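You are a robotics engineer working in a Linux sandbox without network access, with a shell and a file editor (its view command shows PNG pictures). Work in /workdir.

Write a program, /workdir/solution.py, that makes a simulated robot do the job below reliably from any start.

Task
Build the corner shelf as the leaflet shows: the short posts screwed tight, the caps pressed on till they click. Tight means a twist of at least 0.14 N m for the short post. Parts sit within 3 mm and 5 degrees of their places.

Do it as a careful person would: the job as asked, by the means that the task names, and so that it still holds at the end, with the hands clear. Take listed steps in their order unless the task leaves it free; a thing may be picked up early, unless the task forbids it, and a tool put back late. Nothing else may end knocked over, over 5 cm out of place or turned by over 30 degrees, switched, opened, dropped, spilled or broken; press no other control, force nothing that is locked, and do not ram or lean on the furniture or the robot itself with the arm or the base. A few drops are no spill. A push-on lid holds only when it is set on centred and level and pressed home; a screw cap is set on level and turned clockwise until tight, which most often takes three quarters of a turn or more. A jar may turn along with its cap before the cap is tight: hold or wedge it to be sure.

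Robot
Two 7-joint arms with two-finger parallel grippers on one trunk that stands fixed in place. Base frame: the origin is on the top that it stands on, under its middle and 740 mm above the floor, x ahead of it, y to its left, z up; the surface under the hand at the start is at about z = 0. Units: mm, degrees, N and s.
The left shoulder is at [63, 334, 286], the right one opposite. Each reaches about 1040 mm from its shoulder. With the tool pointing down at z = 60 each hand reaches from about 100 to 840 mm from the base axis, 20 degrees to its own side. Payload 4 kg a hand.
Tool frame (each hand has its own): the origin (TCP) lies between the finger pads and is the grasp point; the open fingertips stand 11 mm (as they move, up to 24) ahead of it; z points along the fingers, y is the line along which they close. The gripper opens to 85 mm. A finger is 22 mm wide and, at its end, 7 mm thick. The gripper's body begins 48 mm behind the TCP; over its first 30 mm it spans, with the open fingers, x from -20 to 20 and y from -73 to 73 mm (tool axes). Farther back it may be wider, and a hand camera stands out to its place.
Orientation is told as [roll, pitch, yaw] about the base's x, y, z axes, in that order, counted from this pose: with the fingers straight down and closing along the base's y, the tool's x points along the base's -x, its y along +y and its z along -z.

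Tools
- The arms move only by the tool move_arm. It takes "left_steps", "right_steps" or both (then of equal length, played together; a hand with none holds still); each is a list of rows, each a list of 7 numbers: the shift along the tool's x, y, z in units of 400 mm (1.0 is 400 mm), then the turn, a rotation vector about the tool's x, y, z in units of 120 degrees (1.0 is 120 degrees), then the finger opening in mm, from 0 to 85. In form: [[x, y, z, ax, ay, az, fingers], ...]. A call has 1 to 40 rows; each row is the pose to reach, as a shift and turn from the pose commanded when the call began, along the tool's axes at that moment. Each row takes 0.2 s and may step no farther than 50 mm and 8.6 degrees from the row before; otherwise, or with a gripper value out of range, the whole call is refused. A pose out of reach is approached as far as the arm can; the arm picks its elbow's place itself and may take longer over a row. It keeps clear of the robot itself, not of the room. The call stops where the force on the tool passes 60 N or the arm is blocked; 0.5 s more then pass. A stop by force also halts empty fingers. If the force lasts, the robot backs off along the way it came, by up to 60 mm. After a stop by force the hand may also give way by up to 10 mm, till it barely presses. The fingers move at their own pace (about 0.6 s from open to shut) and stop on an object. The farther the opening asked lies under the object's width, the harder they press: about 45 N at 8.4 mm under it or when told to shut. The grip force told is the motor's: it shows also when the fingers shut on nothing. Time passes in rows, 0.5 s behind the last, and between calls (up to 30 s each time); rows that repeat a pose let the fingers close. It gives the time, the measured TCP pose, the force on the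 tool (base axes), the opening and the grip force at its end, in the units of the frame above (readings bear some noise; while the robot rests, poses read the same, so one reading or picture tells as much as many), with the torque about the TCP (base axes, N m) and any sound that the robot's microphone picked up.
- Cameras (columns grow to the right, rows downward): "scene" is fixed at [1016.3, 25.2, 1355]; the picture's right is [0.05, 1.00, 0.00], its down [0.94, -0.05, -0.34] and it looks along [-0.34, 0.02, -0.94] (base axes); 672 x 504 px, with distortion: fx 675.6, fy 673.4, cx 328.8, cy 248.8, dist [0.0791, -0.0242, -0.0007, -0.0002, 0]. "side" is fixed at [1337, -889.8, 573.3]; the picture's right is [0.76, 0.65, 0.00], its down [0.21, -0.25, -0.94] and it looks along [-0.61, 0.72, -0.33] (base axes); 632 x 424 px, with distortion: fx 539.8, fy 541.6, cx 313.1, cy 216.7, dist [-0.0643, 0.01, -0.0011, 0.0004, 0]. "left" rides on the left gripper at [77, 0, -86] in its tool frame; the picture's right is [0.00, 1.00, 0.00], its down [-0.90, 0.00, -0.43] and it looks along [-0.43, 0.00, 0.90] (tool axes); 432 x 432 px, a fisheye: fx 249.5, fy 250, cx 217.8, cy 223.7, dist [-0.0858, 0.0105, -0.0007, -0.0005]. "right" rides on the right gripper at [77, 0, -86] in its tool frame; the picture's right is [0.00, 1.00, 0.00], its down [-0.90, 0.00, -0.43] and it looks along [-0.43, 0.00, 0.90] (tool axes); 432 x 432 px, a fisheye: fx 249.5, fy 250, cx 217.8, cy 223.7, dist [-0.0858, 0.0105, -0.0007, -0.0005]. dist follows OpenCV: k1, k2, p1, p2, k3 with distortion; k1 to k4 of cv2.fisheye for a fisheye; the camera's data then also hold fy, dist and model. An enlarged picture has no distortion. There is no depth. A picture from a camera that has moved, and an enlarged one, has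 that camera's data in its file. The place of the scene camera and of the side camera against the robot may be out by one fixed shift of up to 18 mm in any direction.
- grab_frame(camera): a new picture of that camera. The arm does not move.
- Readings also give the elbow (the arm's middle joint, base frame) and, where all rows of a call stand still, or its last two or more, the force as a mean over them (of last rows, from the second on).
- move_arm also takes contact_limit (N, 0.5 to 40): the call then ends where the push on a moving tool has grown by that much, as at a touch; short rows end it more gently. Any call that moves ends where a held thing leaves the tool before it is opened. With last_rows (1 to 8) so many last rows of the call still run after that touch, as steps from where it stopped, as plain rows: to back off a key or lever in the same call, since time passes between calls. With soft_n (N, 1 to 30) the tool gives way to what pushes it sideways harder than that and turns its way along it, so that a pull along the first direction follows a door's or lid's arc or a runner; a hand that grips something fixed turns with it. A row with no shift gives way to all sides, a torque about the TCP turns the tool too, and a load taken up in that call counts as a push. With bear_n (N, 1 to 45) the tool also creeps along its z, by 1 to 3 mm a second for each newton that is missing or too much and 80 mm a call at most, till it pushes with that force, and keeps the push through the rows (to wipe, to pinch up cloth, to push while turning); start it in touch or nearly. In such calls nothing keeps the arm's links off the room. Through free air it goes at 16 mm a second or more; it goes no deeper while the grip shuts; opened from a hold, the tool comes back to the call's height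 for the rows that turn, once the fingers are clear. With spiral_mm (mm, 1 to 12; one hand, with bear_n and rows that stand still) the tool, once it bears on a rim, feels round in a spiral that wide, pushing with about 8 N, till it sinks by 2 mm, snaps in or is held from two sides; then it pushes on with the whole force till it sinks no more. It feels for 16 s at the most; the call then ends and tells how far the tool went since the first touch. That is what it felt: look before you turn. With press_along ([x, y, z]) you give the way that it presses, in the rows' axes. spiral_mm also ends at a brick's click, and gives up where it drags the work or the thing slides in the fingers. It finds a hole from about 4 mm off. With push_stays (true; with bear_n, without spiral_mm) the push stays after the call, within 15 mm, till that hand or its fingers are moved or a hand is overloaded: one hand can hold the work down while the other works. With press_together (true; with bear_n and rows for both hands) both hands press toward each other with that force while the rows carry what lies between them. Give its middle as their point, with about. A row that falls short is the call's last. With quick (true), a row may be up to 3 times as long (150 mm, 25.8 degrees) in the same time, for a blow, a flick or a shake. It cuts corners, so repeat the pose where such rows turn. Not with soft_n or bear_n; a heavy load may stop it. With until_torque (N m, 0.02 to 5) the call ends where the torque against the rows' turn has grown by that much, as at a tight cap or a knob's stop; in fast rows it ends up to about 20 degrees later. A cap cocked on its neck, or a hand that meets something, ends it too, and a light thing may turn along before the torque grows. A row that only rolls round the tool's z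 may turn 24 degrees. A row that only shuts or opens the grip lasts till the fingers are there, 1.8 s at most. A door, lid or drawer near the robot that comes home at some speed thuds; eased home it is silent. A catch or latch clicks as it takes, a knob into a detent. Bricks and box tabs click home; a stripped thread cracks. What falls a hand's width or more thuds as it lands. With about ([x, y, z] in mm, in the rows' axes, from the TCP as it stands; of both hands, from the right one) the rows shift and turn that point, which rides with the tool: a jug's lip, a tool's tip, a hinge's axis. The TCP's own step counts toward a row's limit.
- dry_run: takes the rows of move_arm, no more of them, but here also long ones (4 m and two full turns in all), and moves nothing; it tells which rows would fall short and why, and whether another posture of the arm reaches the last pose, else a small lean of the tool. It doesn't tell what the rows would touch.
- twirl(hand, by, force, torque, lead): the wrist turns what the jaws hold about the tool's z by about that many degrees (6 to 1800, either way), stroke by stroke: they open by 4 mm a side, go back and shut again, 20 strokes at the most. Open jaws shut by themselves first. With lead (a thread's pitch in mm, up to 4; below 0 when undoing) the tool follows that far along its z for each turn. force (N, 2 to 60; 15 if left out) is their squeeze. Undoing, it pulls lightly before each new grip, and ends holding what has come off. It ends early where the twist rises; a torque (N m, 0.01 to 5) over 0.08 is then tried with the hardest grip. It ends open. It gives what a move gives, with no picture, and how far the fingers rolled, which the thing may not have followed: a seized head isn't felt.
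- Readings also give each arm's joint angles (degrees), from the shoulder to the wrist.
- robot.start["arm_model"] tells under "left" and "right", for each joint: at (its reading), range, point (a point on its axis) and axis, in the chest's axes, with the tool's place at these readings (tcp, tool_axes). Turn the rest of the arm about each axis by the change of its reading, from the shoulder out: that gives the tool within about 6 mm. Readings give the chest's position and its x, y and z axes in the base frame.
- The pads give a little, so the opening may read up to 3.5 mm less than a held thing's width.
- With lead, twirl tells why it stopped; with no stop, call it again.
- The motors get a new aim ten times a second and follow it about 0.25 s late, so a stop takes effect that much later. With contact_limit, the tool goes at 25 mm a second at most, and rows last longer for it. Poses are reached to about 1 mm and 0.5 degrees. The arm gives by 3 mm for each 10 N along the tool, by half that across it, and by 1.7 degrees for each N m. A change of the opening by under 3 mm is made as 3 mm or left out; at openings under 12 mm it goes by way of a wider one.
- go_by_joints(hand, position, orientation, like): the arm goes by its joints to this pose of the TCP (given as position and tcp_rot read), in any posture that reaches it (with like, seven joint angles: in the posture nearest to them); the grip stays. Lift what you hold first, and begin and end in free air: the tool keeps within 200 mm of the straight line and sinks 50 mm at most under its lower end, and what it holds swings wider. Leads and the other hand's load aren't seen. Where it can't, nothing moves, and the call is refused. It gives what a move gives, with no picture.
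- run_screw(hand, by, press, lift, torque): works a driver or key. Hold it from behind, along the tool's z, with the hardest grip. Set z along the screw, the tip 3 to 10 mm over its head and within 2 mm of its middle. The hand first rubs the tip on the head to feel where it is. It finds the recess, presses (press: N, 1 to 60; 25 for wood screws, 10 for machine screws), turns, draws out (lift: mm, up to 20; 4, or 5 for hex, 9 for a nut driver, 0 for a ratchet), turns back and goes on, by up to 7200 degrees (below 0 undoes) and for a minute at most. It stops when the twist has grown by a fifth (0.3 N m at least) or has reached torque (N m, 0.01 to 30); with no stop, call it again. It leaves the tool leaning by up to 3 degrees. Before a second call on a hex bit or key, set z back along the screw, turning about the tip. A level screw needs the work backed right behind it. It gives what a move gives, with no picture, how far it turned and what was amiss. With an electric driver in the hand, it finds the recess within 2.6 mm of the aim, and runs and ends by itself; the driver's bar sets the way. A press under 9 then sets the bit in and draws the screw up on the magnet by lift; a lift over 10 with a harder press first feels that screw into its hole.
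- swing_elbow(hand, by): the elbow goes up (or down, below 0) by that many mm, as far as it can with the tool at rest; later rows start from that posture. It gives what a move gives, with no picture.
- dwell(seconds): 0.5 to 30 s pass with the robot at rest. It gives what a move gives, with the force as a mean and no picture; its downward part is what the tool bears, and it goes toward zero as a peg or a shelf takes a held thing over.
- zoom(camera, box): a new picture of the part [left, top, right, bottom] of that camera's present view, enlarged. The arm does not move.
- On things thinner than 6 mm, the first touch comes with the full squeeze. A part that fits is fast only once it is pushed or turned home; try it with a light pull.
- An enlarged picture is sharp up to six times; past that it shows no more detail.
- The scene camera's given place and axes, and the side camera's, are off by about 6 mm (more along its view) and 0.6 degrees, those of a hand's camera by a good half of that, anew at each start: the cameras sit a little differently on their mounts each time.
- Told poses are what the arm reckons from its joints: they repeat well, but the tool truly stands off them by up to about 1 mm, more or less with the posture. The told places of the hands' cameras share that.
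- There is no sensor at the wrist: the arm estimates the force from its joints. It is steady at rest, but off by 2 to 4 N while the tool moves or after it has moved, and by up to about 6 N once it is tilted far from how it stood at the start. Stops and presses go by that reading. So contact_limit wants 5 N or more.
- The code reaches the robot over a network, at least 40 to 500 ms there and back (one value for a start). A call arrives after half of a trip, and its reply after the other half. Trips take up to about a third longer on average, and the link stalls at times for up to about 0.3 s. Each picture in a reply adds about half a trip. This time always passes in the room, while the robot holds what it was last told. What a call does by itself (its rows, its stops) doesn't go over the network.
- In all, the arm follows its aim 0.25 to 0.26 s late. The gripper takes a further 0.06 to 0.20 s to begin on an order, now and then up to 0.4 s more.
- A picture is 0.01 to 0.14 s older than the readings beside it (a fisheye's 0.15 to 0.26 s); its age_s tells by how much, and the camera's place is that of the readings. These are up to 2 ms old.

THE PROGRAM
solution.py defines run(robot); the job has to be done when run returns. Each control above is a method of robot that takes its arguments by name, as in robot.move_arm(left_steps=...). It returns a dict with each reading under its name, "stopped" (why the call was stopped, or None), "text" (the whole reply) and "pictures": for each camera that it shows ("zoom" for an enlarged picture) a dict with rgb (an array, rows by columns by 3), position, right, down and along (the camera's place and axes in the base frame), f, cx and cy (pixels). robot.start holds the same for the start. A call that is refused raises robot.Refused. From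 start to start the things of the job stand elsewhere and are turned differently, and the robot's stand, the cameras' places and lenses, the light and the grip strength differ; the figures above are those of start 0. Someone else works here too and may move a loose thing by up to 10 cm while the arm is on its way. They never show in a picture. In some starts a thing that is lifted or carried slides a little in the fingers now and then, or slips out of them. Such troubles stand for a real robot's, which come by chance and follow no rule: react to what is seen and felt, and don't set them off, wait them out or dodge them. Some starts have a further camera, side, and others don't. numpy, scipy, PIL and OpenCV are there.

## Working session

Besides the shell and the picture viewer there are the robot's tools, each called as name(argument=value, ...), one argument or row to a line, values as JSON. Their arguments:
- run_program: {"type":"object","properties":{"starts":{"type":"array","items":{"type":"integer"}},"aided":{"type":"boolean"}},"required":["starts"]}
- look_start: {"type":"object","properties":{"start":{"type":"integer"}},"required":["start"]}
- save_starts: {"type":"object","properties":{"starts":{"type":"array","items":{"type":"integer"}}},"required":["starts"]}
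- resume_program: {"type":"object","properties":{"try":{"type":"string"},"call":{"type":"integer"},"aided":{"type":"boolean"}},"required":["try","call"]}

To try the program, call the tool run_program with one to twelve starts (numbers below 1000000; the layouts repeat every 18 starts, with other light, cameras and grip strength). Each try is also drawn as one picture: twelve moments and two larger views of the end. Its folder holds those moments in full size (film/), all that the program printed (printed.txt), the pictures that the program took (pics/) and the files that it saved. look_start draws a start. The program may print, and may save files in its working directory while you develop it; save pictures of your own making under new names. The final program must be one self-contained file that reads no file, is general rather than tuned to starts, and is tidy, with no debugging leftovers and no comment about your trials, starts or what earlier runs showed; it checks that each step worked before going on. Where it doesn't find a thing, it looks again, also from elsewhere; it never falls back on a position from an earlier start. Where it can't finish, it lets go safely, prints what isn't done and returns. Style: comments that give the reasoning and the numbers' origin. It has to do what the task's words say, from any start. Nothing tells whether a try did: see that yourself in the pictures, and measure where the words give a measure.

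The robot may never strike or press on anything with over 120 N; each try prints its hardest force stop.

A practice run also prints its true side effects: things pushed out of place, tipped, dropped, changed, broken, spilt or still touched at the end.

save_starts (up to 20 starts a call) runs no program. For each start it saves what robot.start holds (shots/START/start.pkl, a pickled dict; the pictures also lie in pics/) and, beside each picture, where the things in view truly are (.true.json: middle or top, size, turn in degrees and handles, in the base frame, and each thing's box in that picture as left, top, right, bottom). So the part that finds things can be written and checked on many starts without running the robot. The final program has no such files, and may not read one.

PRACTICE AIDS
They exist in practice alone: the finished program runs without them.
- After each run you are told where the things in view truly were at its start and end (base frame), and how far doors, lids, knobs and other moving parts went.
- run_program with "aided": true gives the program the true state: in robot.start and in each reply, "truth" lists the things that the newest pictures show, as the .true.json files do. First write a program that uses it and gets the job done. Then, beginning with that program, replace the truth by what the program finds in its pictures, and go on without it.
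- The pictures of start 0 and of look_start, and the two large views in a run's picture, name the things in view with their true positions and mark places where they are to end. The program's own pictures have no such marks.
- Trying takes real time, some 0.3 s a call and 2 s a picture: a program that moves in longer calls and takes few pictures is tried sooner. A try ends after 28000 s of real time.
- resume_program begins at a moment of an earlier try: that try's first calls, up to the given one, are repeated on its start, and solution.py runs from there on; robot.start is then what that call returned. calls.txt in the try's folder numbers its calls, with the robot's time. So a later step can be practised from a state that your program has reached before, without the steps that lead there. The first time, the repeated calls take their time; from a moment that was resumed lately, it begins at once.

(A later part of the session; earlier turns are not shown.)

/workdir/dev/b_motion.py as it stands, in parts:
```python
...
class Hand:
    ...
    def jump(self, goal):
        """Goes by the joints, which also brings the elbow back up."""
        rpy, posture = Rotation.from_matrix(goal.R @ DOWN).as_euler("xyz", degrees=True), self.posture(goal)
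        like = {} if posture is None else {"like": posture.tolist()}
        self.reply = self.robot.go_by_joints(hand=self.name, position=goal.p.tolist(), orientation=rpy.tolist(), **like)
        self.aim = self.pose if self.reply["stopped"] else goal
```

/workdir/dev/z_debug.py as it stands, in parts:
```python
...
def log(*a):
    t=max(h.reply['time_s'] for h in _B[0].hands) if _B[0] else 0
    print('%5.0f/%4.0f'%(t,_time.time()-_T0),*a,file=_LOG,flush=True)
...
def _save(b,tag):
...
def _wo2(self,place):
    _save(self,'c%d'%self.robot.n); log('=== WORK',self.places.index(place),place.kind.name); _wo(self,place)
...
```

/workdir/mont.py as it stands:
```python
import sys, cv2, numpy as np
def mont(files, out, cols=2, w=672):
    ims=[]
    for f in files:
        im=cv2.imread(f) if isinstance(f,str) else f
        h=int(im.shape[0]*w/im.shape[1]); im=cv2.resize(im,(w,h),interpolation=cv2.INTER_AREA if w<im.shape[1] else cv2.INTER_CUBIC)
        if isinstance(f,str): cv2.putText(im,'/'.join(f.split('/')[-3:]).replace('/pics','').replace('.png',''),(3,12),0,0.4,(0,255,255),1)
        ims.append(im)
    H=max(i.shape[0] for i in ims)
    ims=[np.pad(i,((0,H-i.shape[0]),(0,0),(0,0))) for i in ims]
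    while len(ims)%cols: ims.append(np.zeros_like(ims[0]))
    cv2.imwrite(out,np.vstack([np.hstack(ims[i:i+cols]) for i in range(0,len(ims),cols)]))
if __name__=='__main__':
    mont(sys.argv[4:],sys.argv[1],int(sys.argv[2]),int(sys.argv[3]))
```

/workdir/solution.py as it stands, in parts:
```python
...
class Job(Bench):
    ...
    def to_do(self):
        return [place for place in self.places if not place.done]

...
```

```bash
cd /workdir; for s in 402 403 404; do echo == $s; awk '{printf "%s:%s:%s ", $1,$2,$4} NR%12==0{print ""}' runs/032_start$s/calls.txt | sed 's/move_arm/m/g; s/dry_run/dr/g; s/dwell/dw/g; s/zoom/z/g;s/go_by_joints/J/g' | sed -n 6,26p; done; cat dev/z_debug.py
```

```text
== 402
61:107.2:z 62:107.8:z 63:108.4:z 64:111.3:z 65:112.0:z 66:112.5:z 67:113.2:z 68:121.9:dr 69:124.8:m 70:126.2:dw 71:126.6:z 72:127.3:dr 
73:129.6:m 74:130.9:dw 75:131.3:z 76:135.2:dr 77:137.1:m 78:138.5:dw 79:138.9:z 80:139.6:dr 81:141.9:m 82:143.3:dw 83:143.7:z 84:147.5:dr 
85:149.4:m 86:150.8:dw 87:151.2:z 88:151.8:dr 89:154.1:m 90:155.5:dw 91:155.9:z 92:158.9:dr 93:162.8:m 94:163.3:dr 95:166.8:m 96:168.1:dw 
97:168.6:z 98:169.2:dr 99:171.5:m 100:172.9:dw 101:173.3:z 102:175.8:dr 103:177.9:m 104:179.3:dw 105:179.7:z 106:180.3:dr 107:182.6:m 108:184.0:dw 
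109:184.4:z 110:188.6:dr 111:190.7:m 112:192.1:dw 113:192.5:z 114:193.1:dr 115:195.5:m 116:196.9:dw 117:197.3:z 118:201.0:dr 119:203.9:m 120:205.3:dw 
121:205.7:z 122:206.4:dr 123:208.7:m 124:210.1:dw 125:210.5:z 126:213.2:dr 127:216.3:m 128:217.8:dw 129:218.1:z 130:218.8:dr 131:221.1:m 132:222.5:dw 
133:222.9:z 134:226.0:dr 135:228.9:m 136:230.3:dw 137:230.7:z 138:231.3:dr 139:233.7:m 140:235.2:dw 141:235.6:z 142:248.7:m 143:249.2:dr 144:254.0:m 
145:255.4:dw 146:255.8:z 147:258.5:m 148:259.6:m 149:260.7:m 150:262.8:m 151:264.2:m 152:266.1:m 153:266.7:dr 154:270.8:m 155:272.2:dw 156:272.6:z 
157:274.2:dw 158:274.6:z 159:276.6:m 160:282.2:m 161:283.8:m 162:285.4:m 163:286.5:m 164:287.6:m 165:289.8:m 166:296.4:m 167:297.7:m 168:299.6:m 
169:300.7:m 170:301.2:dr 171:304.7:m 172:306.0:dw 173:306.4:z 174:308.4:m 175:309.5:m 176:310.6:m 177:312.7:m 178:373.8:twirl 179:434.0:twirl 180:445.6:twirl 
181:446.9:m 182:449.0:m 183:449.5:dr 184:451.6:m 185:453.0:dw 186:453.4:z 187:453.9:z 188:454.6:z 189:455.3:dr 190:457.6:m 191:458.9:dw 192:459.3:z 
193:459.9:z 194:460.5:z 195:463.2:dr 196:467.1:m 197:468.5:dw 198:468.9:z 199:469.6:dr 200:471.8:m 201:473.2:dw 202:473.6:z 203:481.8:m 204:482.3:dr 
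205:486.6:m 206:487.9:dw 207:488.3:z 208:490.3:m 209:492.4:m 210:493.6:m 211:495.3:m 212:495.9:dr 213:502.8:m 214:506.1:m 215:507.5:dw 216:509.2:m 
217:509.7:dr 218:510.1:dr 219:517.0:m 220:520.1:m 221:521.5:dw 222:521.9:z 223:524.0:m 224:526.9:m 225:528.2:m 226:529.9:m 227:531.0:m 228:532.9:m 
229:536.1:m 230:536.6:dr 231:539.1:m 232:540.5:dw 233:540.9:z 234:541.5:z 235:542.3:z 236:542.9:z 237:545.2:dr 238:549.5:m 239:550.9:dw 240:551.3:z 
241:551.9:z 242:552.4:z 243:553.1:dr 244:555.4:m 245:556.8:dw 246:557.2:z 247:557.8:z 248:558.4:z 249:560.9:dr 250:565.1:m 251:565.5:z 252:566.1:z 
253:566.8:z 254:567.4:z 255:574.2:dr 256:577.3:m 257:578.7:dw 258:579.1:z 259:579.8:dr 260:582.0:m 261:583.4:dw 262:583.8:z 263:589.8:m 264:590.3:dr 
265:594.8:m 266:596.2:dw 267:596.6:z 268:598.6:m 269:599.7:m 270:601.8:m 271:603.3:m 272:605.0:m 273:605.5:dr 274:611.2:m 275:612.6:dw 276:613.0:z 
277:614.6:dw 278:615.0:z 279:617.1:m 280:622.9:m 281:624.4:m 282:626.1:m 283:629.2:m 284:630.7:m 285:632.4:m 286:633.4:m 287:633.9:dr 288:637.4:m 
289:638.8:dw 290:639.2:z 291:641.2:m 292:642.3:m 293:643.4:m 294:645.4:m 295:706.8:twirl 296:770.1:twirl 297:781.8:twirl 298:783.1:m 299:785.2:m 300:785.7:dr 
301:788.2:m 302:789.5:dw 303:789.9:z 304:790.5:z 305:791.1:z 306:791.7:dr 307:794.0:m 308:795.4:dw 309:795.8:z 310:796.4:z 311:797.0:z 312:799.5:dr 
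== 403
61:107.2:z 62:107.7:z 63:108.3:z 64:111.3:z 65:111.9:z 66:112.4:z 67:112.9:z 68:121.5:dr 69:124.1:m 70:125.4:dw 71:125.8:z 72:126.4:dr 
73:128.7:m 74:130.1:dw 75:130.5:z 76:134.0:dr 77:136.0:m 78:137.4:dw 79:137.8:z 80:138.4:dr 81:140.7:m 82:142.1:dw 83:142.4:z 84:146.2:dr 
85:148.0:m 86:149.4:dw 87:149.8:z 88:150.4:dr 89:152.8:m 90:154.2:dw 91:154.5:z 92:157.8:dr 93:160.5:m 94:161.9:dw 95:162.3:z 96:163.0:dr 
97:165.3:m 98:166.7:dw 99:167.1:z 100:171.2:dr 101:173.7:m 102:175.0:dw 103:175.4:z 104:176.0:dr 105:178.4:m 106:179.9:dw 107:180.2:z 108:182.6:dr 
109:184.9:m 110:186.3:dw 111:186.6:z 112:187.2:dr 113:189.5:m 114:190.9:dw 115:191.2:z 116:193.9:dr 117:197.5:m 118:197.9:dr 119:200.8:m 120:202.1:dw 
121:202.5:z 122:203.2:dr 123:205.5:m 124:206.9:dw 125:207.3:z 126:210.6:dr 127:212.7:m 128:214.1:dw 129:214.4:z 130:215.0:dr 131:217.3:m 132:218.7:dw 
133:219.1:z 134:221.7:dr 135:223.6:m 136:224.9:dw 137:225.3:z 138:225.9:dr 139:228.2:m 140:229.6:dw 141:229.9:z 142:238.5:dr 143:242.5:m 144:243.0:dr 
145:246.8:m 146:248.2:dw 147:248.5:z 148:249.2:dr 149:251.4:m 150:252.8:dw 151:253.2:z 152:262.7:m 153:263.1:dr 154:265.8:m 155:267.2:dw 156:267.5:z 
157:269.5:m 158:271.6:m 159:272.9:m 160:274.6:m 161:275.1:dr 162:278.9:m 163:280.3:dw 164:280.6:z 165:282.7:m 166:285.2:m 167:286.5:m 168:288.2:m 
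169:288.6:dr 170:291.3:m 171:292.8:dw 172:293.2:z 173:293.8:dr 174:296.1:m 175:297.5:dw 176:297.8:z 177:300.9:m 178:301.4:dr 179:307.9:m 180:310.4:m 
181:311.8:dw 182:312.2:z 183:314.1:m 184:315.2:m 185:316.3:m 186:318.4:m 187:319.7:m 188:321.4:m 189:322.0:dr 190:327.1:m 191:328.5:dw 192:328.9:z 
193:330.5:dw 194:330.9:z 195:332.9:m 196:338.5:m 197:340.0:m 198:341.7:m 199:342.7:m 200:343.8:m 201:346.7:m 202:347.9:m 203:349.6:m 204:350.7:m 
205:351.2:dr 206:354.3:m 207:355.7:dw 208:356.1:z 209:357.9:m 210:359.0:m 211:360.1:m 212:362.2:m 213:425.8:twirl 214:475.2:twirl 215:486.8:twirl 216:488.4:m 
217:490.4:m 218:491.0:dr 219:493.3:m 220:494.7:dw 221:495.0:z 222:495.6:z 223:496.1:z 224:496.8:dr 225:499.1:m 226:500.5:dw 227:500.8:z 228:501.4:z 
229:501.9:z 230:510.3:dr 231:514.1:m 232:514.6:dr 233:517.5:m 234:518.8:dw 235:519.2:z 236:520.0:dr 237:522.4:m 238:523.8:dw 239:524.2:z 240:529.5:m 
241:530.0:dr 242:536.0:m 243:537.5:dw 244:537.9:z 245:539.8:m 246:541.9:m 247:543.4:m 248:545.1:m 249:545.6:dr 250:550.0:m 251:551.3:dw 252:551.7:z 
253:553.3:dw 254:553.7:z 255:555.8:m 256:561.3:m 257:562.8:m 258:564.5:m 259:565.6:m 260:566.7:m 261:569.0:m 262:574.1:m 263:575.4:m 264:577.0:m 
265:578.1:m 266:578.5:dr 267:582.0:m 268:583.3:dw 269:583.7:z 270:585.6:m 271:587.7:m 272:659.6:twirl 273:709.9:twirl 274:721.5:twirl 275:723.0:m 276:725.1:m 
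277:725.5:dr 278:728.0:m 279:729.4:dw 280:729.9:z 281:730.4:z 282:731.0:z 283:731.6:dr 284:733.8:m 285:735.2:dw 286:735.6:z 287:736.2:z 288:736.7:z 
289:744.9:dr 290:747.2:m 291:748.6:dw 292:748.9:z 293:749.6:dr 294:751.9:m 295:753.3:dw 296:753.6:z 297:781.0:m 298:781.5:dr 299:784.9:m 300:786.3:dw 
301:786.6:z 302:788.8:m 303:789.9:m 304:790.9:m 305:794.1:m 306:797.1:m 307:798.9:m 308:799.3:dr 309:802.0:m 310:803.4:dw 311:803.8:z 312:804.6:dr 
== 404
61:104.5:z 62:105.0:z 63:105.5:z 64:108.3:z 65:108.8:z 66:109.5:z 67:110.0:z 68:118.4:dr 69:121.2:m 70:122.6:dw 71:122.9:z 72:123.4:dr 
73:125.7:m 74:127.0:dw 75:127.4:z 76:131.0:dr 77:132.8:m 78:134.1:dw 79:134.5:z 80:135.1:dr 81:137.3:m 82:138.6:dw 83:138.9:z 84:142.6:dr 
85:144.5:m 86:145.8:dw 87:146.1:z 88:146.7:dr 89:148.9:m 90:150.3:dw 91:150.6:z 92:153.4:dr 93:156.8:m 94:157.2:dr 95:160.7:m 96:162.0:dw 
97:162.3:z 98:162.8:dr 99:165.1:m 100:166.4:dw 101:166.8:z 102:170.8:dr 103:174.8:m 104:175.2:dr 105:178.7:m 106:180.2:dw 107:180.6:z 108:181.1:dr 
109:183.4:m 110:184.7:dw 111:185.1:z 112:187.6:dr 113:191.6:m 114:192.1:dr 115:195.7:m 116:197.0:dw 117:197.4:z 118:198.0:dr 119:200.2:m 120:201.5:dw 
121:201.8:z 122:205.5:dr 123:209.7:m 124:210.1:dr 125:213.7:m 126:215.1:dw 127:215.4:z 128:215.9:dr 129:218.2:m 130:219.5:dw 131:219.8:z 132:222.7:dr 
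133:226.7:m 134:227.1:dr 135:230.5:m 136:231.9:dw 137:232.2:z 138:232.8:dr 139:235.0:m 140:236.3:dw 141:236.6:z 142:247.3:dr 143:251.3:m 144:251.7:dr 
145:255.3:m 146:256.7:dw 147:257.0:z 148:257.6:dr 149:259.8:m 150:261.1:dw 151:261.4:z 152:265.7:m 153:266.1:dr 154:270.9:m 155:272.3:dw 156:272.6:z 
157:274.5:m 158:275.5:m 159:276.5:m 160:278.6:m 161:280.1:m 162:281.7:m 163:282.2:dr 164:286.8:m 165:288.2:dw 166:288.5:z 167:290.0:dw 168:290.3:z 
169:292.3:m 170:297.8:m 171:299.3:m 172:301.1:m 173:302.2:m 174:303.2:m 175:305.4:m 176:310.0:m 177:311.3:m 178:312.9:m 179:314.0:m 180:314.4:dr 
181:317.8:m 182:319.1:dw 183:319.5:z 184:321.3:m 185:322.4:m 186:324.4:m 187:388.0:twirl 188:437.9:twirl 189:449.5:twirl 190:450.7:m 191:452.8:m 192:453.2:dr 
193:455.4:m 194:456.8:dw 195:457.1:z 196:457.7:z 197:458.2:z 198:458.7:dr 199:461.0:m 200:462.4:dw 201:462.7:z 202:463.2:z 203:463.7:z 204:473.4:dr 
205:477.2:m 206:477.7:dr 207:481.1:m 208:482.5:dw 209:482.8:z 210:483.3:dr 211:485.6:m 212:486.9:dw 213:487.2:z 214:496.7:m 215:497.1:dr 216:502.1:m 
217:503.4:dw 218:503.8:z 219:505.6:m 220:506.7:m 221:507.7:m 222:509.7:m 223:511.4:m 224:513.2:m 225:513.6:dr 226:517.3:m 227:518.6:dw 228:519.8:m 
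229:521.4:m 230:523.9:m 231:524.3:dr 232:527.7:m 233:529.1:dw 234:529.4:z 235:529.9:z 236:530.5:z 237:530.9:z 238:533.5:dr 239:537.4:m 240:538.7:dw 
241:539.0:z 242:539.6:z 243:540.0:z 244:540.7:dr 245:543.0:m 246:544.3:dw 247:544.7:z 248:545.1:z 249:545.6:z 250:548.1:dr 251:552.8:m 252:553.1:z 
253:553.6:z 254:554.1:z 255:554.7:z 256:561.4:dr 257:564.8:m 258:566.1:dw 259:566.5:z 260:567.0:dr 261:569.3:m 262:570.6:dw 263:571.0:z 264:573.7:dr 
265:577.8:m 266:579.4:dr 267:583.2:m 268:584.6:dw 269:584.9:z 270:585.5:dr 271:587.9:m 272:589.2:dw 273:589.6:z 274:591.6:dr 275:595.5:m 276:596.8:dw 
277:597.1:z 278:597.7:dr 279:600.1:m 280:601.4:dw 281:601.7:z 282:606.9:dr 283:609.7:m 284:611.1:dw 285:611.4:z 286:612.0:dr 287:614.2:m 288:615.5:dw 
289:615.8:z 290:621.3:dr 291:625.2:m 292:625.6:dr 293:628.5:m 294:629.8:dw 295:630.2:z 296:630.8:dr 297:633.0:m 298:634.3:dw 299:634.6:z 300:640.5:dr 
301:642.4:m 302:643.7:dw 303:644.0:z 304:644.6:dr 305:646.8:m 306:648.1:dw 307:648.5:z 308:650.9:dr 309:654.9:m 310:655.5:dr 311:658.1:m 312:659.4:dw 


# ---- DEV ONLY ----
import time as _time, pickle as _pickle, traceback as _tb, os as _os
np.set_printoptions(precision=1,suppress=True,linewidth=200)
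_LOG=open('log.txt','w'); _T0=_time.time(); _B=[None]; _N=[0]
def log(*a):
    t=max(h.reply['time_s'] for h in _B[0].hands) if _B[0] else 0
    print('%5.0f/%4.0f'%(t,_time.time()-_T0),*a,file=_LOG,flush=True)
def _d(x):
    if isinstance(x,Part): return '%s%s t%.0f b%.0f'%(x.kind.name[0].upper(),x.middle,x.tilt,bearing(x.pose.axis if isinstance(x.kind,Round) else x.pose.R[:,0]))
    if isinstance(x,Hand): return x.name
    if isinstance(x,Pose): return 'P%s lean%.0f cam%.0f'%(x.p,angle(x.axis,-Z),bearing(x.R[:,0]))
    if isinstance(x,Transfer): return '%s %s -> %s open %.0f/%.0f'%(x.hand.name,_d(x.pick),_d(x.place),x.pick_opening,x.place_opening)
    if isinstance(x,(list,tuple)): return '['+', '.join(map(_d,x))+']'
    if isinstance(x,Place): return x.kind.name
    if isinstance(x,(Round,Tier)): return x.name
    if isinstance(x,float): return '%.2f'%x
    return str(x)
def _draw(v,items):
    im=v.image[...,2::-1].clip(0,255).astype(np.uint8).copy(); im[v.image[...,3]<0.5,2]//=2
    for kind,pose in items:
        rel=v.pose.inv()@pose
        try:
            for P,N,t in kind.edges(rel.inv().p,lambda q:v.pixels(rel(q))):
                if len(P):
                    for u in v.pixels(rel(P)): cv2.circle(im,tuple(int(a) for a in np.clip(u*16,-1e6,1e6)),9,(0,0,255),-1,cv2.LINE_AA,4)
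        except Exception: pass
    return im
_VIEWS=[]
def _dump(tag,items):
    if not _VIEWS: return
    _os.makedirs('dbg',exist_ok=True); _N[0]+=1
    cv2.imwrite('dbg/%03d_%s.jpg'%(_N[0],tag),np.hstack([cv2.resize(_draw(v,items),(int(432*v.image.shape[1]/v.image.shape[0]),432)) for v in _VIEWS[-6:]]))
    _pickle.dump(([(np.dstack([v.raw,(v.image[...,3]*255).astype(np.uint8)]),v.f,v.centre,v.carrier.p,v.carrier.R,v.camera.told.p,v.camera.told.R,v.camera.error,v.camera.mat) for v in _VIEWS],[(k.name,p.p,p.R) for k,p in items]),open('dbg/%03d_%s.pkl'%(_N[0],tag),'wb'))
    _VIEWS.clear(); return _N[0]
_vi=View.__init__
def _vi2(self,picture,*a): _vi(self,picture,*a); self.raw=picture['rgb']; _VIEWS.append(self)
View.__init__=_vi2
def _trace(cls,name,dump=False,extra=None):
    f=getattr(cls,name)
    def g(self,*a,**k):
        if cls.__name__!='Hand': _B[0]=_B[0] or self
        t=_time.time(); r='RAISED'
        try:
            r=f(self,*a,**k); return r
        finally:
            n=''
            if dump and self.room:
                held={id(h.held):h for h in self.hands}
                n=_dump(name,[(p.kind,_VIEWS[-1].carrier@held[id(p)].carried if id(p) in held and name=='look_in_hand' else p.pose) for p in self.room.parts]) if _VIEWS else ''
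            log(name,_d(a),'=>',_d(r),extra(self,*a) if extra and not isinstance(r,str) else '','#%s'%n if n else '','(%.0fs)'%(_time.time()-t))
    setattr(cls,name,g)
_pl=Hand.play
def _play(self,poses,**o):
    r=_pl(self,poses,**o)
    if (not r and o.get('contact_limit')!=5) or 'bear_n' in o or _txt(self.reply).strip(): log('   play',self.name,{k:v for k,v in o.items() if k!='press_along'},len(poses),'goal',poses[-1].p,'at',self.pose.p,'F',self.reading('contact_force'),'w',self.width,'T',self.reading('ft_torque')*10,'stop:',(self.reply['stopped'] or '')[:90],'|',_txt(self.reply))
    return r
Hand.play=_play
_trace(Hand,'jump',extra=lambda h,*a:h.joints)
_trace(Bench,'calibrate',extra=lambda s,h,r:(h.camera.error,_sups(2)))
_trace(Bench,'set_up',True)
_trace(Bench,'survey',True,lambda s,w:_d([p for p in s.room.parts if not p.built]))
_trace(Job,'review',True,lambda s,h:_sups(5)); _trace(Job,'square_up',True); _trace(Job,'clear_shelf'); _trace(Bench,'inspect_tier',True); _trace(Bench,'survey_tiers',True,lambda s:_d(s.room.loose(HOLED))); _trace(Job,'set_on',True); _trace(Bench,'approach',True,lambda s,h,p,*a:_sups(2)[:4]+' '+_true(p.middle,p.kind.name))
_trace(Bench,'inspect',True); _trace(Bench,'take',True,lambda s,p:(p.hand.width,p.hand.joints)); _trace(Bench,'choose'); _trace(Bench,'set_down',True,lambda s,p:_d(p.part))
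_TRUTH=[]
def _true(p,name=None):
    c=[t for t in _TRUTH if 'centre' in t and (name is None or name.split()[-1] in t['name']) and 'tier' not in t['name'] or name and 'holed' in name and 'holed' in t['name']]
    if not c: return ''
    t=min(c,key=lambda t:norm((np.array(t['centre'])-p)*(1,1,1 if name else 0.1)))
    return 'TRUE-%s %s t%s y%s'%(t['name'][0],np.array(t['centre'])-p,t.get('tilt'),t.get('yaw'))
_SUP=[]; _su=support
def support(kind,pose,views):
    r=_su(kind,pose,views); _SUP.append((kind,pose,r)); del _SUP[:-60]; return r
def _sups(n): return ' '.join('%s%.2f%s'%(k.name[0],m,p.p if m>0.2 else '') for k,p,m in _SUP[-n:])
_lih=Bench.look_in_hand
def _lih2(s,h):
    _SUP.clear(); s._prior=h.carried; return _lih(s,h)
Bench.look_in_hand=_lih2
def _inhand(s,h):
    k=h.held.kind; mid=k.middle if k in PEGS else vec(85,85,12.5); prior=h.pose@s._prior; now=h.pose@h.carried; m=[x[2] for x in _SUP[:9]]
    return 'st %.2f %.2f wide %.2f %s | t%.0f->%.0f shift %s | %s'%(m[0],m[1],max(m[2:]),'FAR' if len(_SUP)>9 else 'SLID' if max(m[2:])>max(m[0]+0.22,m[1]+0.17) else '',angle(prior.axis,Z),angle(now.axis,Z),now(mid)-prior(mid),_true(now(mid),k.name))
_trace(Job,'sound_out',extra=lambda s,*a:'peg '+_sups(1)+_true(_SUP[-1][1].p)); _trace(Bench,'drag',True); _trace(Bench,'make_room')
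_trace(Bench,'let_go',extra=lambda s,h:'')
_fe=Hand.feel
def _feel(s,shift,**k):
    z=s.aim.p[2]; r=_fe(s,shift,**k); log('   feel',shift[2].round(1),'went %.1f'%(s.pose.p[2]-z),r); return r
Hand.feel=_feel
_re=Hand.reaches
def _reaches(s,poses):
    r=_re(s,poses)
    if not r: log('   NOREACH',s.name,len(poses),_d(poses[-1]),s.joints,_DRY[0][:160])
    return r
Hand.reaches=_reaches; _DRY=['']
_trace(Bench,'look_in_hand',True,_inhand)
def _txt(r): return ' '.join(l for l in r['text'].split('\n') if not l.startswith(('left_','right_','chest','time_s','stopped','left joints','right joints')))[:400]
class _Count:
    def __init__(s,robot,n=0): s._r,s.n=robot,n
    def __getattr__(s,k):
        f=getattr(s._r,k)
        if k in('start','Refused'): return f
        def g(**a):
            s.n+=1; r=f(**a)
            if r.get('truth') and k=='zoom': _TRUTH[:]=r['truth']
            if k=='dry_run': _DRY[0]=r['text']
            if k=='twirl': log('   twirl',a,'->',r[a['hand']+'_position'],r[a['hand']+'_ft_torque'],'stop:',r['stopped'],'|',_txt(r))
            snd=[(kk,v) for kk,v in r.items() if 'sound' in kk or 'heard' in kk]
            if snd: log('   SOUND',k,snd)
            return r
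        return g
_KINDS={k:v for k,v in globals().items() if isinstance(v,(Round,Tier))}
_CLS={k:v for k,v in globals().items() if isinstance(v,type)}
def _save(b,tag):
    class P(_pickle.Pickler):
        def persistent_id(s,o):
            if o is b.robot: return 'robot'
            if isinstance(o,(Round,Tier)): return next(k for k,v in _KINDS.items() if v is o)
            if isinstance(o,type) and _CLS.get(o.__name__) is o: return 'C'+'#'+o.__name__
    for h in b.hands: h.reply={k:v for k,v in h.reply.items() if k!='pictures'}
    with open('state_%s.pkl'%tag,'wb') as f: P(f).dump((b,b.robot.n))
    log('STATE',tag,'call',b.robot.n)
def _load(robot,path):
    robot=_Count(robot)
    class U(_pickle.Unpickler):
        def persistent_load(s,k): return robot if k=='robot' else _CLS[k[2:]] if k.startswith('C#') else _KINDS[k]
    b,robot.n=U(open(path,'rb')).load(); _B[0]=b
    for h in b.hands: h.home=Pose((450,450*h.side,390),down(0))
    r=Room(Part(BOTTOM,b.room.jig)); b.room.fixtures,b.room.leaflet=r.fixtures,r.leaflet; b.room.snags=getattr(b.room,'snags',[])
    return b

_LAST=[None]
import sys as _sys
RESUME=None
_run=run; _wo=Job.work_on
def _wo2(self,place):
    _save(self,'c%d'%self.robot.n); log('=== WORK',self.places.index(place),place.kind.name); _wo(self,place)
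Job.work_on=_wo2
_fh=Job.free_hands
def _fh2(self):
    e=_sys._getframe(1).f_locals.get('trouble')
    if e is not None and e is not _LAST[0]:
        _LAST[0]=e; log('TROUBLE',repr(e)[:200],''.join(_tb.format_exception(e))[-900:] if not isinstance(e,Mishap) else '')
    if self.room: _save(self,'f%d'%self.robot.n)
    _fh(self)
Job.free_hands=_fh2
def run(robot):
    global Job
    if RESUME:
        b=_load(robot,RESUME); J=Job; Job=lambda r:b
        _ts=J.take_stock; first=[1]; _T=None
        def ts(self,forget):
            if first:
                first.clear()
                if 'state_f' in RESUME: raise Mishap('resumed')
            else: _ts(self,forget)
        J.take_stock=ts
        _run(b.robot)
    else: _run(_Count(robot))
    log('END')
```

```bash
cd /workdir; for s in 402 403 404; do echo == $s; awk '{printf "%s:%s:%s ", $1,int($2),$4} NR%16==0{print ""}' runs/032_start$s/calls.txt | sed 's/move_arm/m/g; s/dry_run/dr/g; s/dwell/dw/g; s/zoom/z/g;s/go_by_joints/J/g' | sed -n 20,29p; done; ls runs/032_start402/pics | head -20; cat runs/032_start402/pics/$(ls runs/032_start402/pics | grep json | sed -n 60p)
```

```text
== 402
305:791:z 306:791:dr 307:794:m 308:795:dw 309:795:z 310:796:z 311:797:z 312:799:dr 313:803:m 314:804:dw 315:805:z 316:805:dr 317:808:m 318:809:dw 319:809:z 320:820:m 
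321:821:dr 322:824:m 323:825:dw 324:826:z 325:827:m 326:829:m 327:830:m 328:832:m 329:833:m 330:835:m 331:835:dr 332:842:m 333:843:dw 334:844:z 335:845:dw 336:846:z 
337:848:m 338:852:m 339:854:m 340:855:m 341:856:m 342:857:m 343:861:m 344:862:m 345:864:m 346:865:m 347:866:dr 348:869:m 349:870:dw 350:871:z 351:872:dw 352:873:m 
353:875:m 354:877:m 355:878:dr 356:882:m 357:883:dw 358:883:z 359:884:z 360:885:z 361:885:z 362:888:dr 363:891:m 364:893:dw 365:893:z 366:894:z 367:894:z 368:895:dr 
369:897:m 370:899:dw 371:899:z 372:900:z 373:900:z 374:903:dr 375:907:m 376:907:z 377:908:z 378:909:z 379:909:z 380:916:dr 381:919:m 382:921:dw 383:921:z 384:922:dr 
385:924:m 386:926:dw 387:926:z 388:929:dr 389:932:m 390:933:dw 391:934:z 392:934:dr 393:937:m 394:938:dw 395:938:z 396:943:dr 397:947:m 398:947:dr 399:950:m 400:952:dw 
401:952:z 402:953:dr 403:955:m 404:956:dw 405:957:z 406:963:dr 407:966:m 408:967:dr 409:969:m 410:971:dw 411:971:z 412:972:dr 413:974:m 414:975:dw 415:976:z 416:981:dr 
417:984:m 418:985:dw 419:985:z 420:986:dr 421:988:m 422:990:dw 423:990:z 424:993:dr 425:996:m 426:997:dr 427:1002:m 428:1004:dw 429:1004:z 430:1005:dr 431:1007:m 432:1008:dw 
433:1009:z 434:1011:dr 435:1014:m 436:1016:dw 437:1016:z 438:1017:dr 439:1019:m 440:1021:dw 441:1021:z 442:1024:dr 443:1028:m 444:1030:dr 445:1034:m 446:1036:dw 447:1036:z 448:1037:dr 
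449:1039:m 450:1041:dw 451:1041:z 452:1044:dr 453:1047:m 454:1048:dw 455:1049:z 456:1049:dr 457:1051:m 458:1053:dw 459:1053:z 460:1056:dr 461:1061:m 462:1061:dr 463:1065:m 464:1067:dw 
== 403
305:794:m 306:797:m 307:798:m 308:799:dr 309:802:m 310:803:dw 311:803:z 312:804:dr 313:806:m 314:808:dw 315:808:z 316:820:m 317:821:dr 318:823:m 319:824:dw 320:825:z 
321:827:m 322:828:m 323:829:m 324:831:m 325:832:m 326:834:m 327:835:dr 328:839:m 329:840:dw 330:840:z 331:842:m 332:845:m 333:847:m 334:849:m 335:849:dr 336:852:m 
337:854:dw 338:854:z 339:855:dr 340:857:m 341:858:dw 342:859:z 343:862:m 344:862:dr 345:869:m 346:871:dw 347:871:z 348:873:m 349:874:m 350:876:m 351:877:m 352:879:m 
353:880:dr 354:887:m 355:888:dw 356:888:z 357:890:dw 358:890:z 359:892:m 360:897:m 361:899:m 362:901:m 363:904:m 364:905:m 365:907:m 366:908:m 367:908:dr 368:911:m 
369:913:dw 370:913:z 371:915:m 372:916:m 373:917:m 374:919:m 375:922:twirl 376:924:twirl 377:927:twirl 378:929:twirl 379:932:twirl 380:933:m 381:935:m 382:936:dr 383:938:m 384:939:dw 
385:939:z 386:940:z 387:941:z 388:941:dr 389:944:m 390:945:dw 391:945:z 392:946:z 393:946:z 394:950:dw 395:951:m 396:953:m 397:954:m 398:955:dr 399:959:m 400:960:dw 
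401:960:z 402:961:z 403:962:z 404:962:z 405:965:dr 406:969:m 407:970:dw 408:970:z 409:971:z 410:971:z 411:972:dr 412:974:m 413:976:dw 414:976:z 415:977:z 416:977:z 
417:980:dr 418:984:m 419:985:z 420:985:z 421:986:z 422:986:z 423:994:m 424:995:dr 425:999:m 426:1001:dw 427:1001:z 428:1003:dw 429:1004:m 430:1005:m 431:1007:m 432:1008:dr 
433:1012:m 434:1014:dw 435:1014:z 436:1015:z 437:1015:z 438:1016:z 439:1018:dr 440:1022:m 441:1023:dw 442:1024:z 443:1024:z 444:1025:z 445:1026:dr 446:1028:m 447:1029:dw 448:1030:z 
449:1030:z 450:1031:z 451:1033:dr 452:1037:m 453:1038:dr 454:1039:m 455:1040:z 456:1040:z 457:1041:z 458:1041:z 459:1049:m 460:1049:dr 461:1054:m 462:1055:dw 463:1056:z 464:1057:dw 
== 404
305:646:m 306:648:dw 307:648:z 308:650:dr 309:654:m 310:655:dr 311:658:m 312:659:dw 313:659:z 314:660:dr 315:662:m 316:663:dw 317:664:z 318:666:dr 319:671:m 320:673:dw 
321:673:z 322:674:dr 323:676:m 324:677:dw 325:677:z 326:681:dr 327:683:m 328:685:dw 329:685:z 330:685:dr 331:688:m 332:689:dw 333:689:z 334:693:dr 335:695:m 336:696:dw 
337:697:z 338:697:dr 339:700:m 340:701:dw 341:701:z 342:705:dr 343:707:m 344:708:dw 345:709:z 346:709:dr 347:711:m 348:713:dw 349:713:z 350:716:dr 351:719:m 352:720:dw 
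353:721:z 354:721:dr 355:723:m 356:725:dw 357:725:z 358:728:dr 359:732:m 360:733:dr 361:736:m 362:737:dw 363:738:z 364:738:dr 365:741:m 366:742:dw 367:742:z 368:745:dr 
369:749:m 370:750:dr 371:753:m 372:754:dw 373:755:z 374:755:dr 375:758:m 376:759:dw 377:759:z 378:762:dr 379:766:m 380:767:dr 381:770:m 382:771:dw 383:771:z 384:772:dr 
385:774:m 386:776:dw 387:776:z 388:780:dr 389:784:m 390:784:dr 391:788:m 392:789:dw 393:789:z 394:790:dr 395:792:m 396:793:dw 397:794:z 398:797:dr 399:800:m 400:801:dw 
401:801:z 402:802:dr 403:804:m 404:805:dw 405:806:z 406:808:dr 407:810:m 408:811:dw 409:812:z 410:812:dr 411:815:m 412:816:dw 413:816:z 414:821:dr 415:824:m 416:824:dr 
417:828:m 418:829:dw 419:829:z 420:830:dr 421:832:m 422:833:dw 423:834:z 424:837:dr 425:841:m 426:842:dr 427:844:m 428:846:dw 429:846:z 430:847:dr 431:849:m 432:850:dw 
433:851:z 434:854:dr 435:857:m 436:858:dr 437:861:m 438:862:dw 439:863:z 440:863:dr 441:865:m 442:867:dw 443:867:z 444:869:dr 445:872:m 446:873:dw 447:873:z 448:874:dr 
449:876:m 450:878:dw 451:878:z 452:881:dr 453:884:m 454:885:dw 455:886:z 456:886:dr 457:889:m 458:890:dw 459:890:z 460:893:dr 461:896:m 462:897:dr 463:899:m 464:901:dw 
000_left.json
000_left.png
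000_right.json
000_right.png
000_scene.json
000_scene.png
000_side.json
000_side.png
007_zoom.json
007_zoom.png
012_zoom.json
012_zoom.png
017_zoom.json
017_zoom.png
022_zoom.json
022_zoom.png
027_zoom.json
027_zoom.png
031_zoom.json
031_zoom.png
{"position": [737.8, 1.2, 1024.7], "right": [-0.7036, 0.7106, 0.0], "down": [0.7026, 0.6957, -0.1498], "along": [-0.1064, -0.1054, -0.9887], "f": 887.9, "cx": 460.6, "cy": 485.0, "age_s": 0.042}
```

View /workdir/runs/032_start402/film.png

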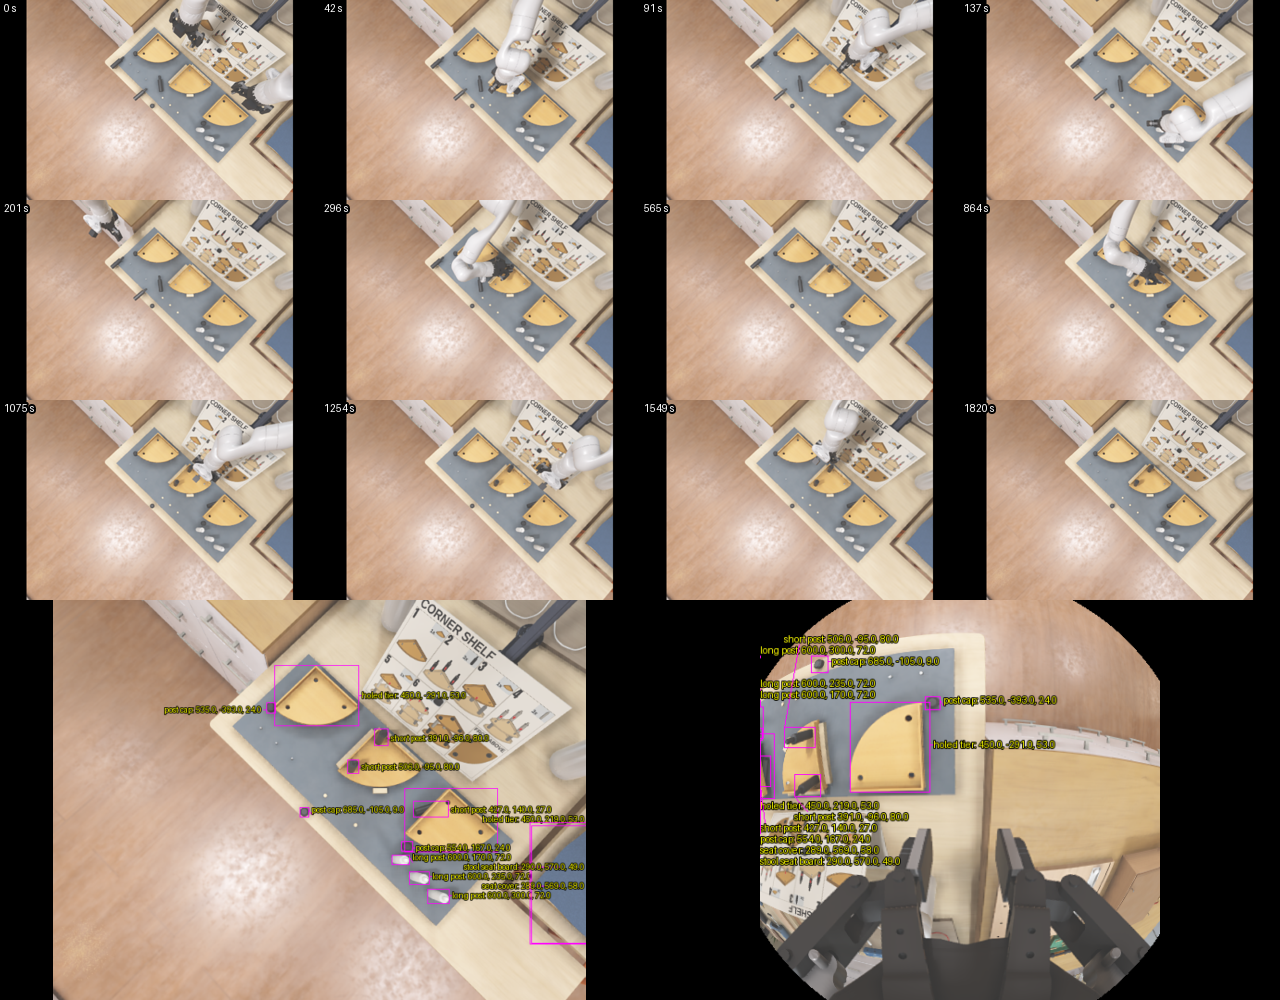

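```bash
cd /workdir; P=runs/032_start402/pics; Q=runs/032_start403/pics; python3 mont.py /tmp/m.png 5 260 $P/324_zoom.png $P/334_zoom.png $P/336_zoom.png $P/350_zoom.png $P/367_zoom.png $Q/347_zoom.png $Q/356_zoom.png $Q/358_zoom.png $Q/370_zoom.png $Q/387_zoom.png; ls $P | grep -E '^3[3-5]' | tr '\n' ' '
```

```text
332_zoom.json 332_zoom.png 347_zoom.json 347_zoom.png 348_zoom.json 348_zoom.png 349_zoom.json 349_zoom.png 353_zoom.json 353_zoom.png 354_zoom.json 354_zoom.png 355_zoom.json 355_zoom.png 359_zoom.json 359_zoom.png [ WARN:0@0.009] global loadsave.cpp:275 findDecoder imread_('runs/032_start402/pics/324_zoom.png'): can't open/read file: check file path/integrity
Traceback (most recent call last):
  File "/workdir/mont.py", line 14, in <module>
    mont(sys.argv[4:],sys.argv[1],int(sys.argv[2]),int(sys.argv[3]))
    ~~~~^^^^^^^^^^^^^^^^^^^^^^^^^^^^^^^^^^^^^^^^^^^^^^^^^^^^^^^^^^^^
  File "/workdir/mont.py", line 6, in mont
    h=int(im.shape[0]*w/im.shape[1]); im=cv2.resize(im,(w,h),interpolation=cv2.INTER_AREA if w<im.shape[1] else cv2.INTER_CUBIC)
          ^^^^^^^^
AttributeError: 'NoneType' object has no attribute 'shape'
```

View /tmp/m.png

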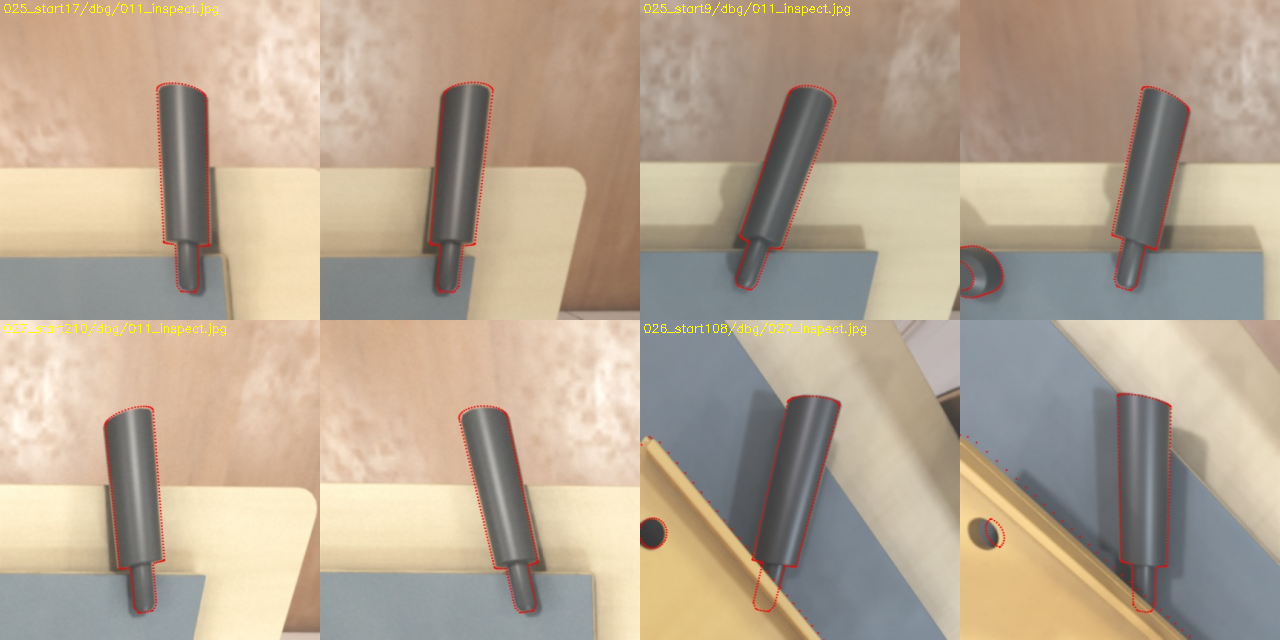

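```bash
cd /workdir; cat > zp.py <<'E'
import sys,glob
run=sys.argv[1]
calls=[int(l.split()[0]) for l in open(f'runs/{run}/calls.txt') if l.split()[-1]=='zoom']
pics=sorted(glob.glob(f'runs/{run}/pics/*_zoom.png'),key=lambda p:int(p.split('/')[-1].split('_')[0]))
m=dict(zip(calls,pics))
print(' '.join(m[int(c)] for c in sys.argv[2:]))
E
python3 mont.py /tmp/m.png 5 260 $(python3 zp.py 032_start402 324 334 336 350 367) $(python3 zp.py 032_start403 347 356 358 370 387)
```

```text
(no output)
```

View /tmp/m.png

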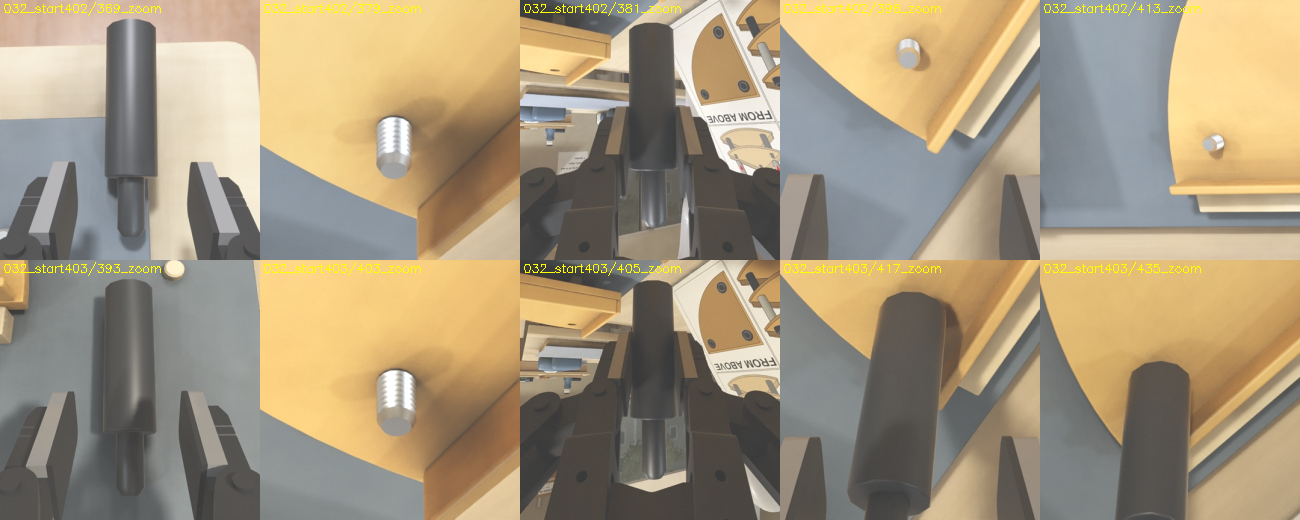

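```bash
cd /workdir; cat res.sh build.sh lg.sh; cp solution.py dev/final032.py; mkdir -p dev/old032; cp dev/[b-h]*.py dev/old032/
python3 - <<'E'
import re
s=open('/workdir/dev/z_debug.py').read()
s=s.replace("def _wo2(self,place):\n","STOP=99\nclass _Stop(BaseException): pass\ndef _wo2(self,place):\n    if self.places.index(place)>=STOP: raise _Stop()\n")
s=s.replace("    if self.room: _save(self,'f%d'%self.robot.n)\n","    if self.room: _save(self,'f%d'%self.robot.n)\n    if STOP<99 and e is not None and self.to_do and self.places.index(self.to_do[0])>=STOP-1 and 'no longer' not in str(e) and _N[0]>STOPN: raise _Stop()\n")
s=s.replace("RESUME=None\n","RESUME=None\nSTOPN=999\n")
s=s.replace("def run(robot):\n    global Job","def run(robot):\n    try: _run2(robot)\n    except _Stop: log('STOPPED')\ndef _run2(robot):\n    global Job")
open('/workdir/dev/z_debug.py','w').write(s)
E
./res.sh; sed -i 's/^STOP=99/STOP=4/; s/^STOPN=999/STOPN=25/' solution.py; grep -n '^STOP' solution.py
```

```text
#!/bin/bash
# res.sh RUN TAG : build to resume from that state ; res.sh alone builds a fresh run
cd /workdir
if [ -n "$1" ]; then d=$(ls -d /workdir/runs/$1); sed -i "s#^RESUME=.*#RESUME='$d/state_$2.pkl'#" dev/z_debug.py; grep "STATE $2 " $d/log.txt; else sed -i "s#^RESUME=.*#RESUME=None#" dev/z_debug.py; fi
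./build.sh g_job.py h_build.py z_debug.py
#!/bin/bash
cd /workdir/dev; cat b_motion.py c_shapes.py d_vision.py d2_spot.py e_room.py f_eyes.py "$@" > ../solution.py; python3 -m pyflakes ../solution.py 2>/dev/null | head; python3 -c "import ast;ast.parse(open('/workdir/solution.py').read())"
#!/bin/bash
# lg.sh RUN [width]: compact log
grep -v " choose " /workdir/runs/$1/log.txt | sed 's/stopped in row [0-9]* ([a-z]* hand): //; s/the force on the tool changed by as much as was asked; the.*/touch/; s/^ *\([0-9]*\)\/ *[0-9]* /\1 /; s/  */ /g; s/\[ /[/g' | cut -c1-${2:-200}
2147:STOPN=25
2149:STOP=4
```

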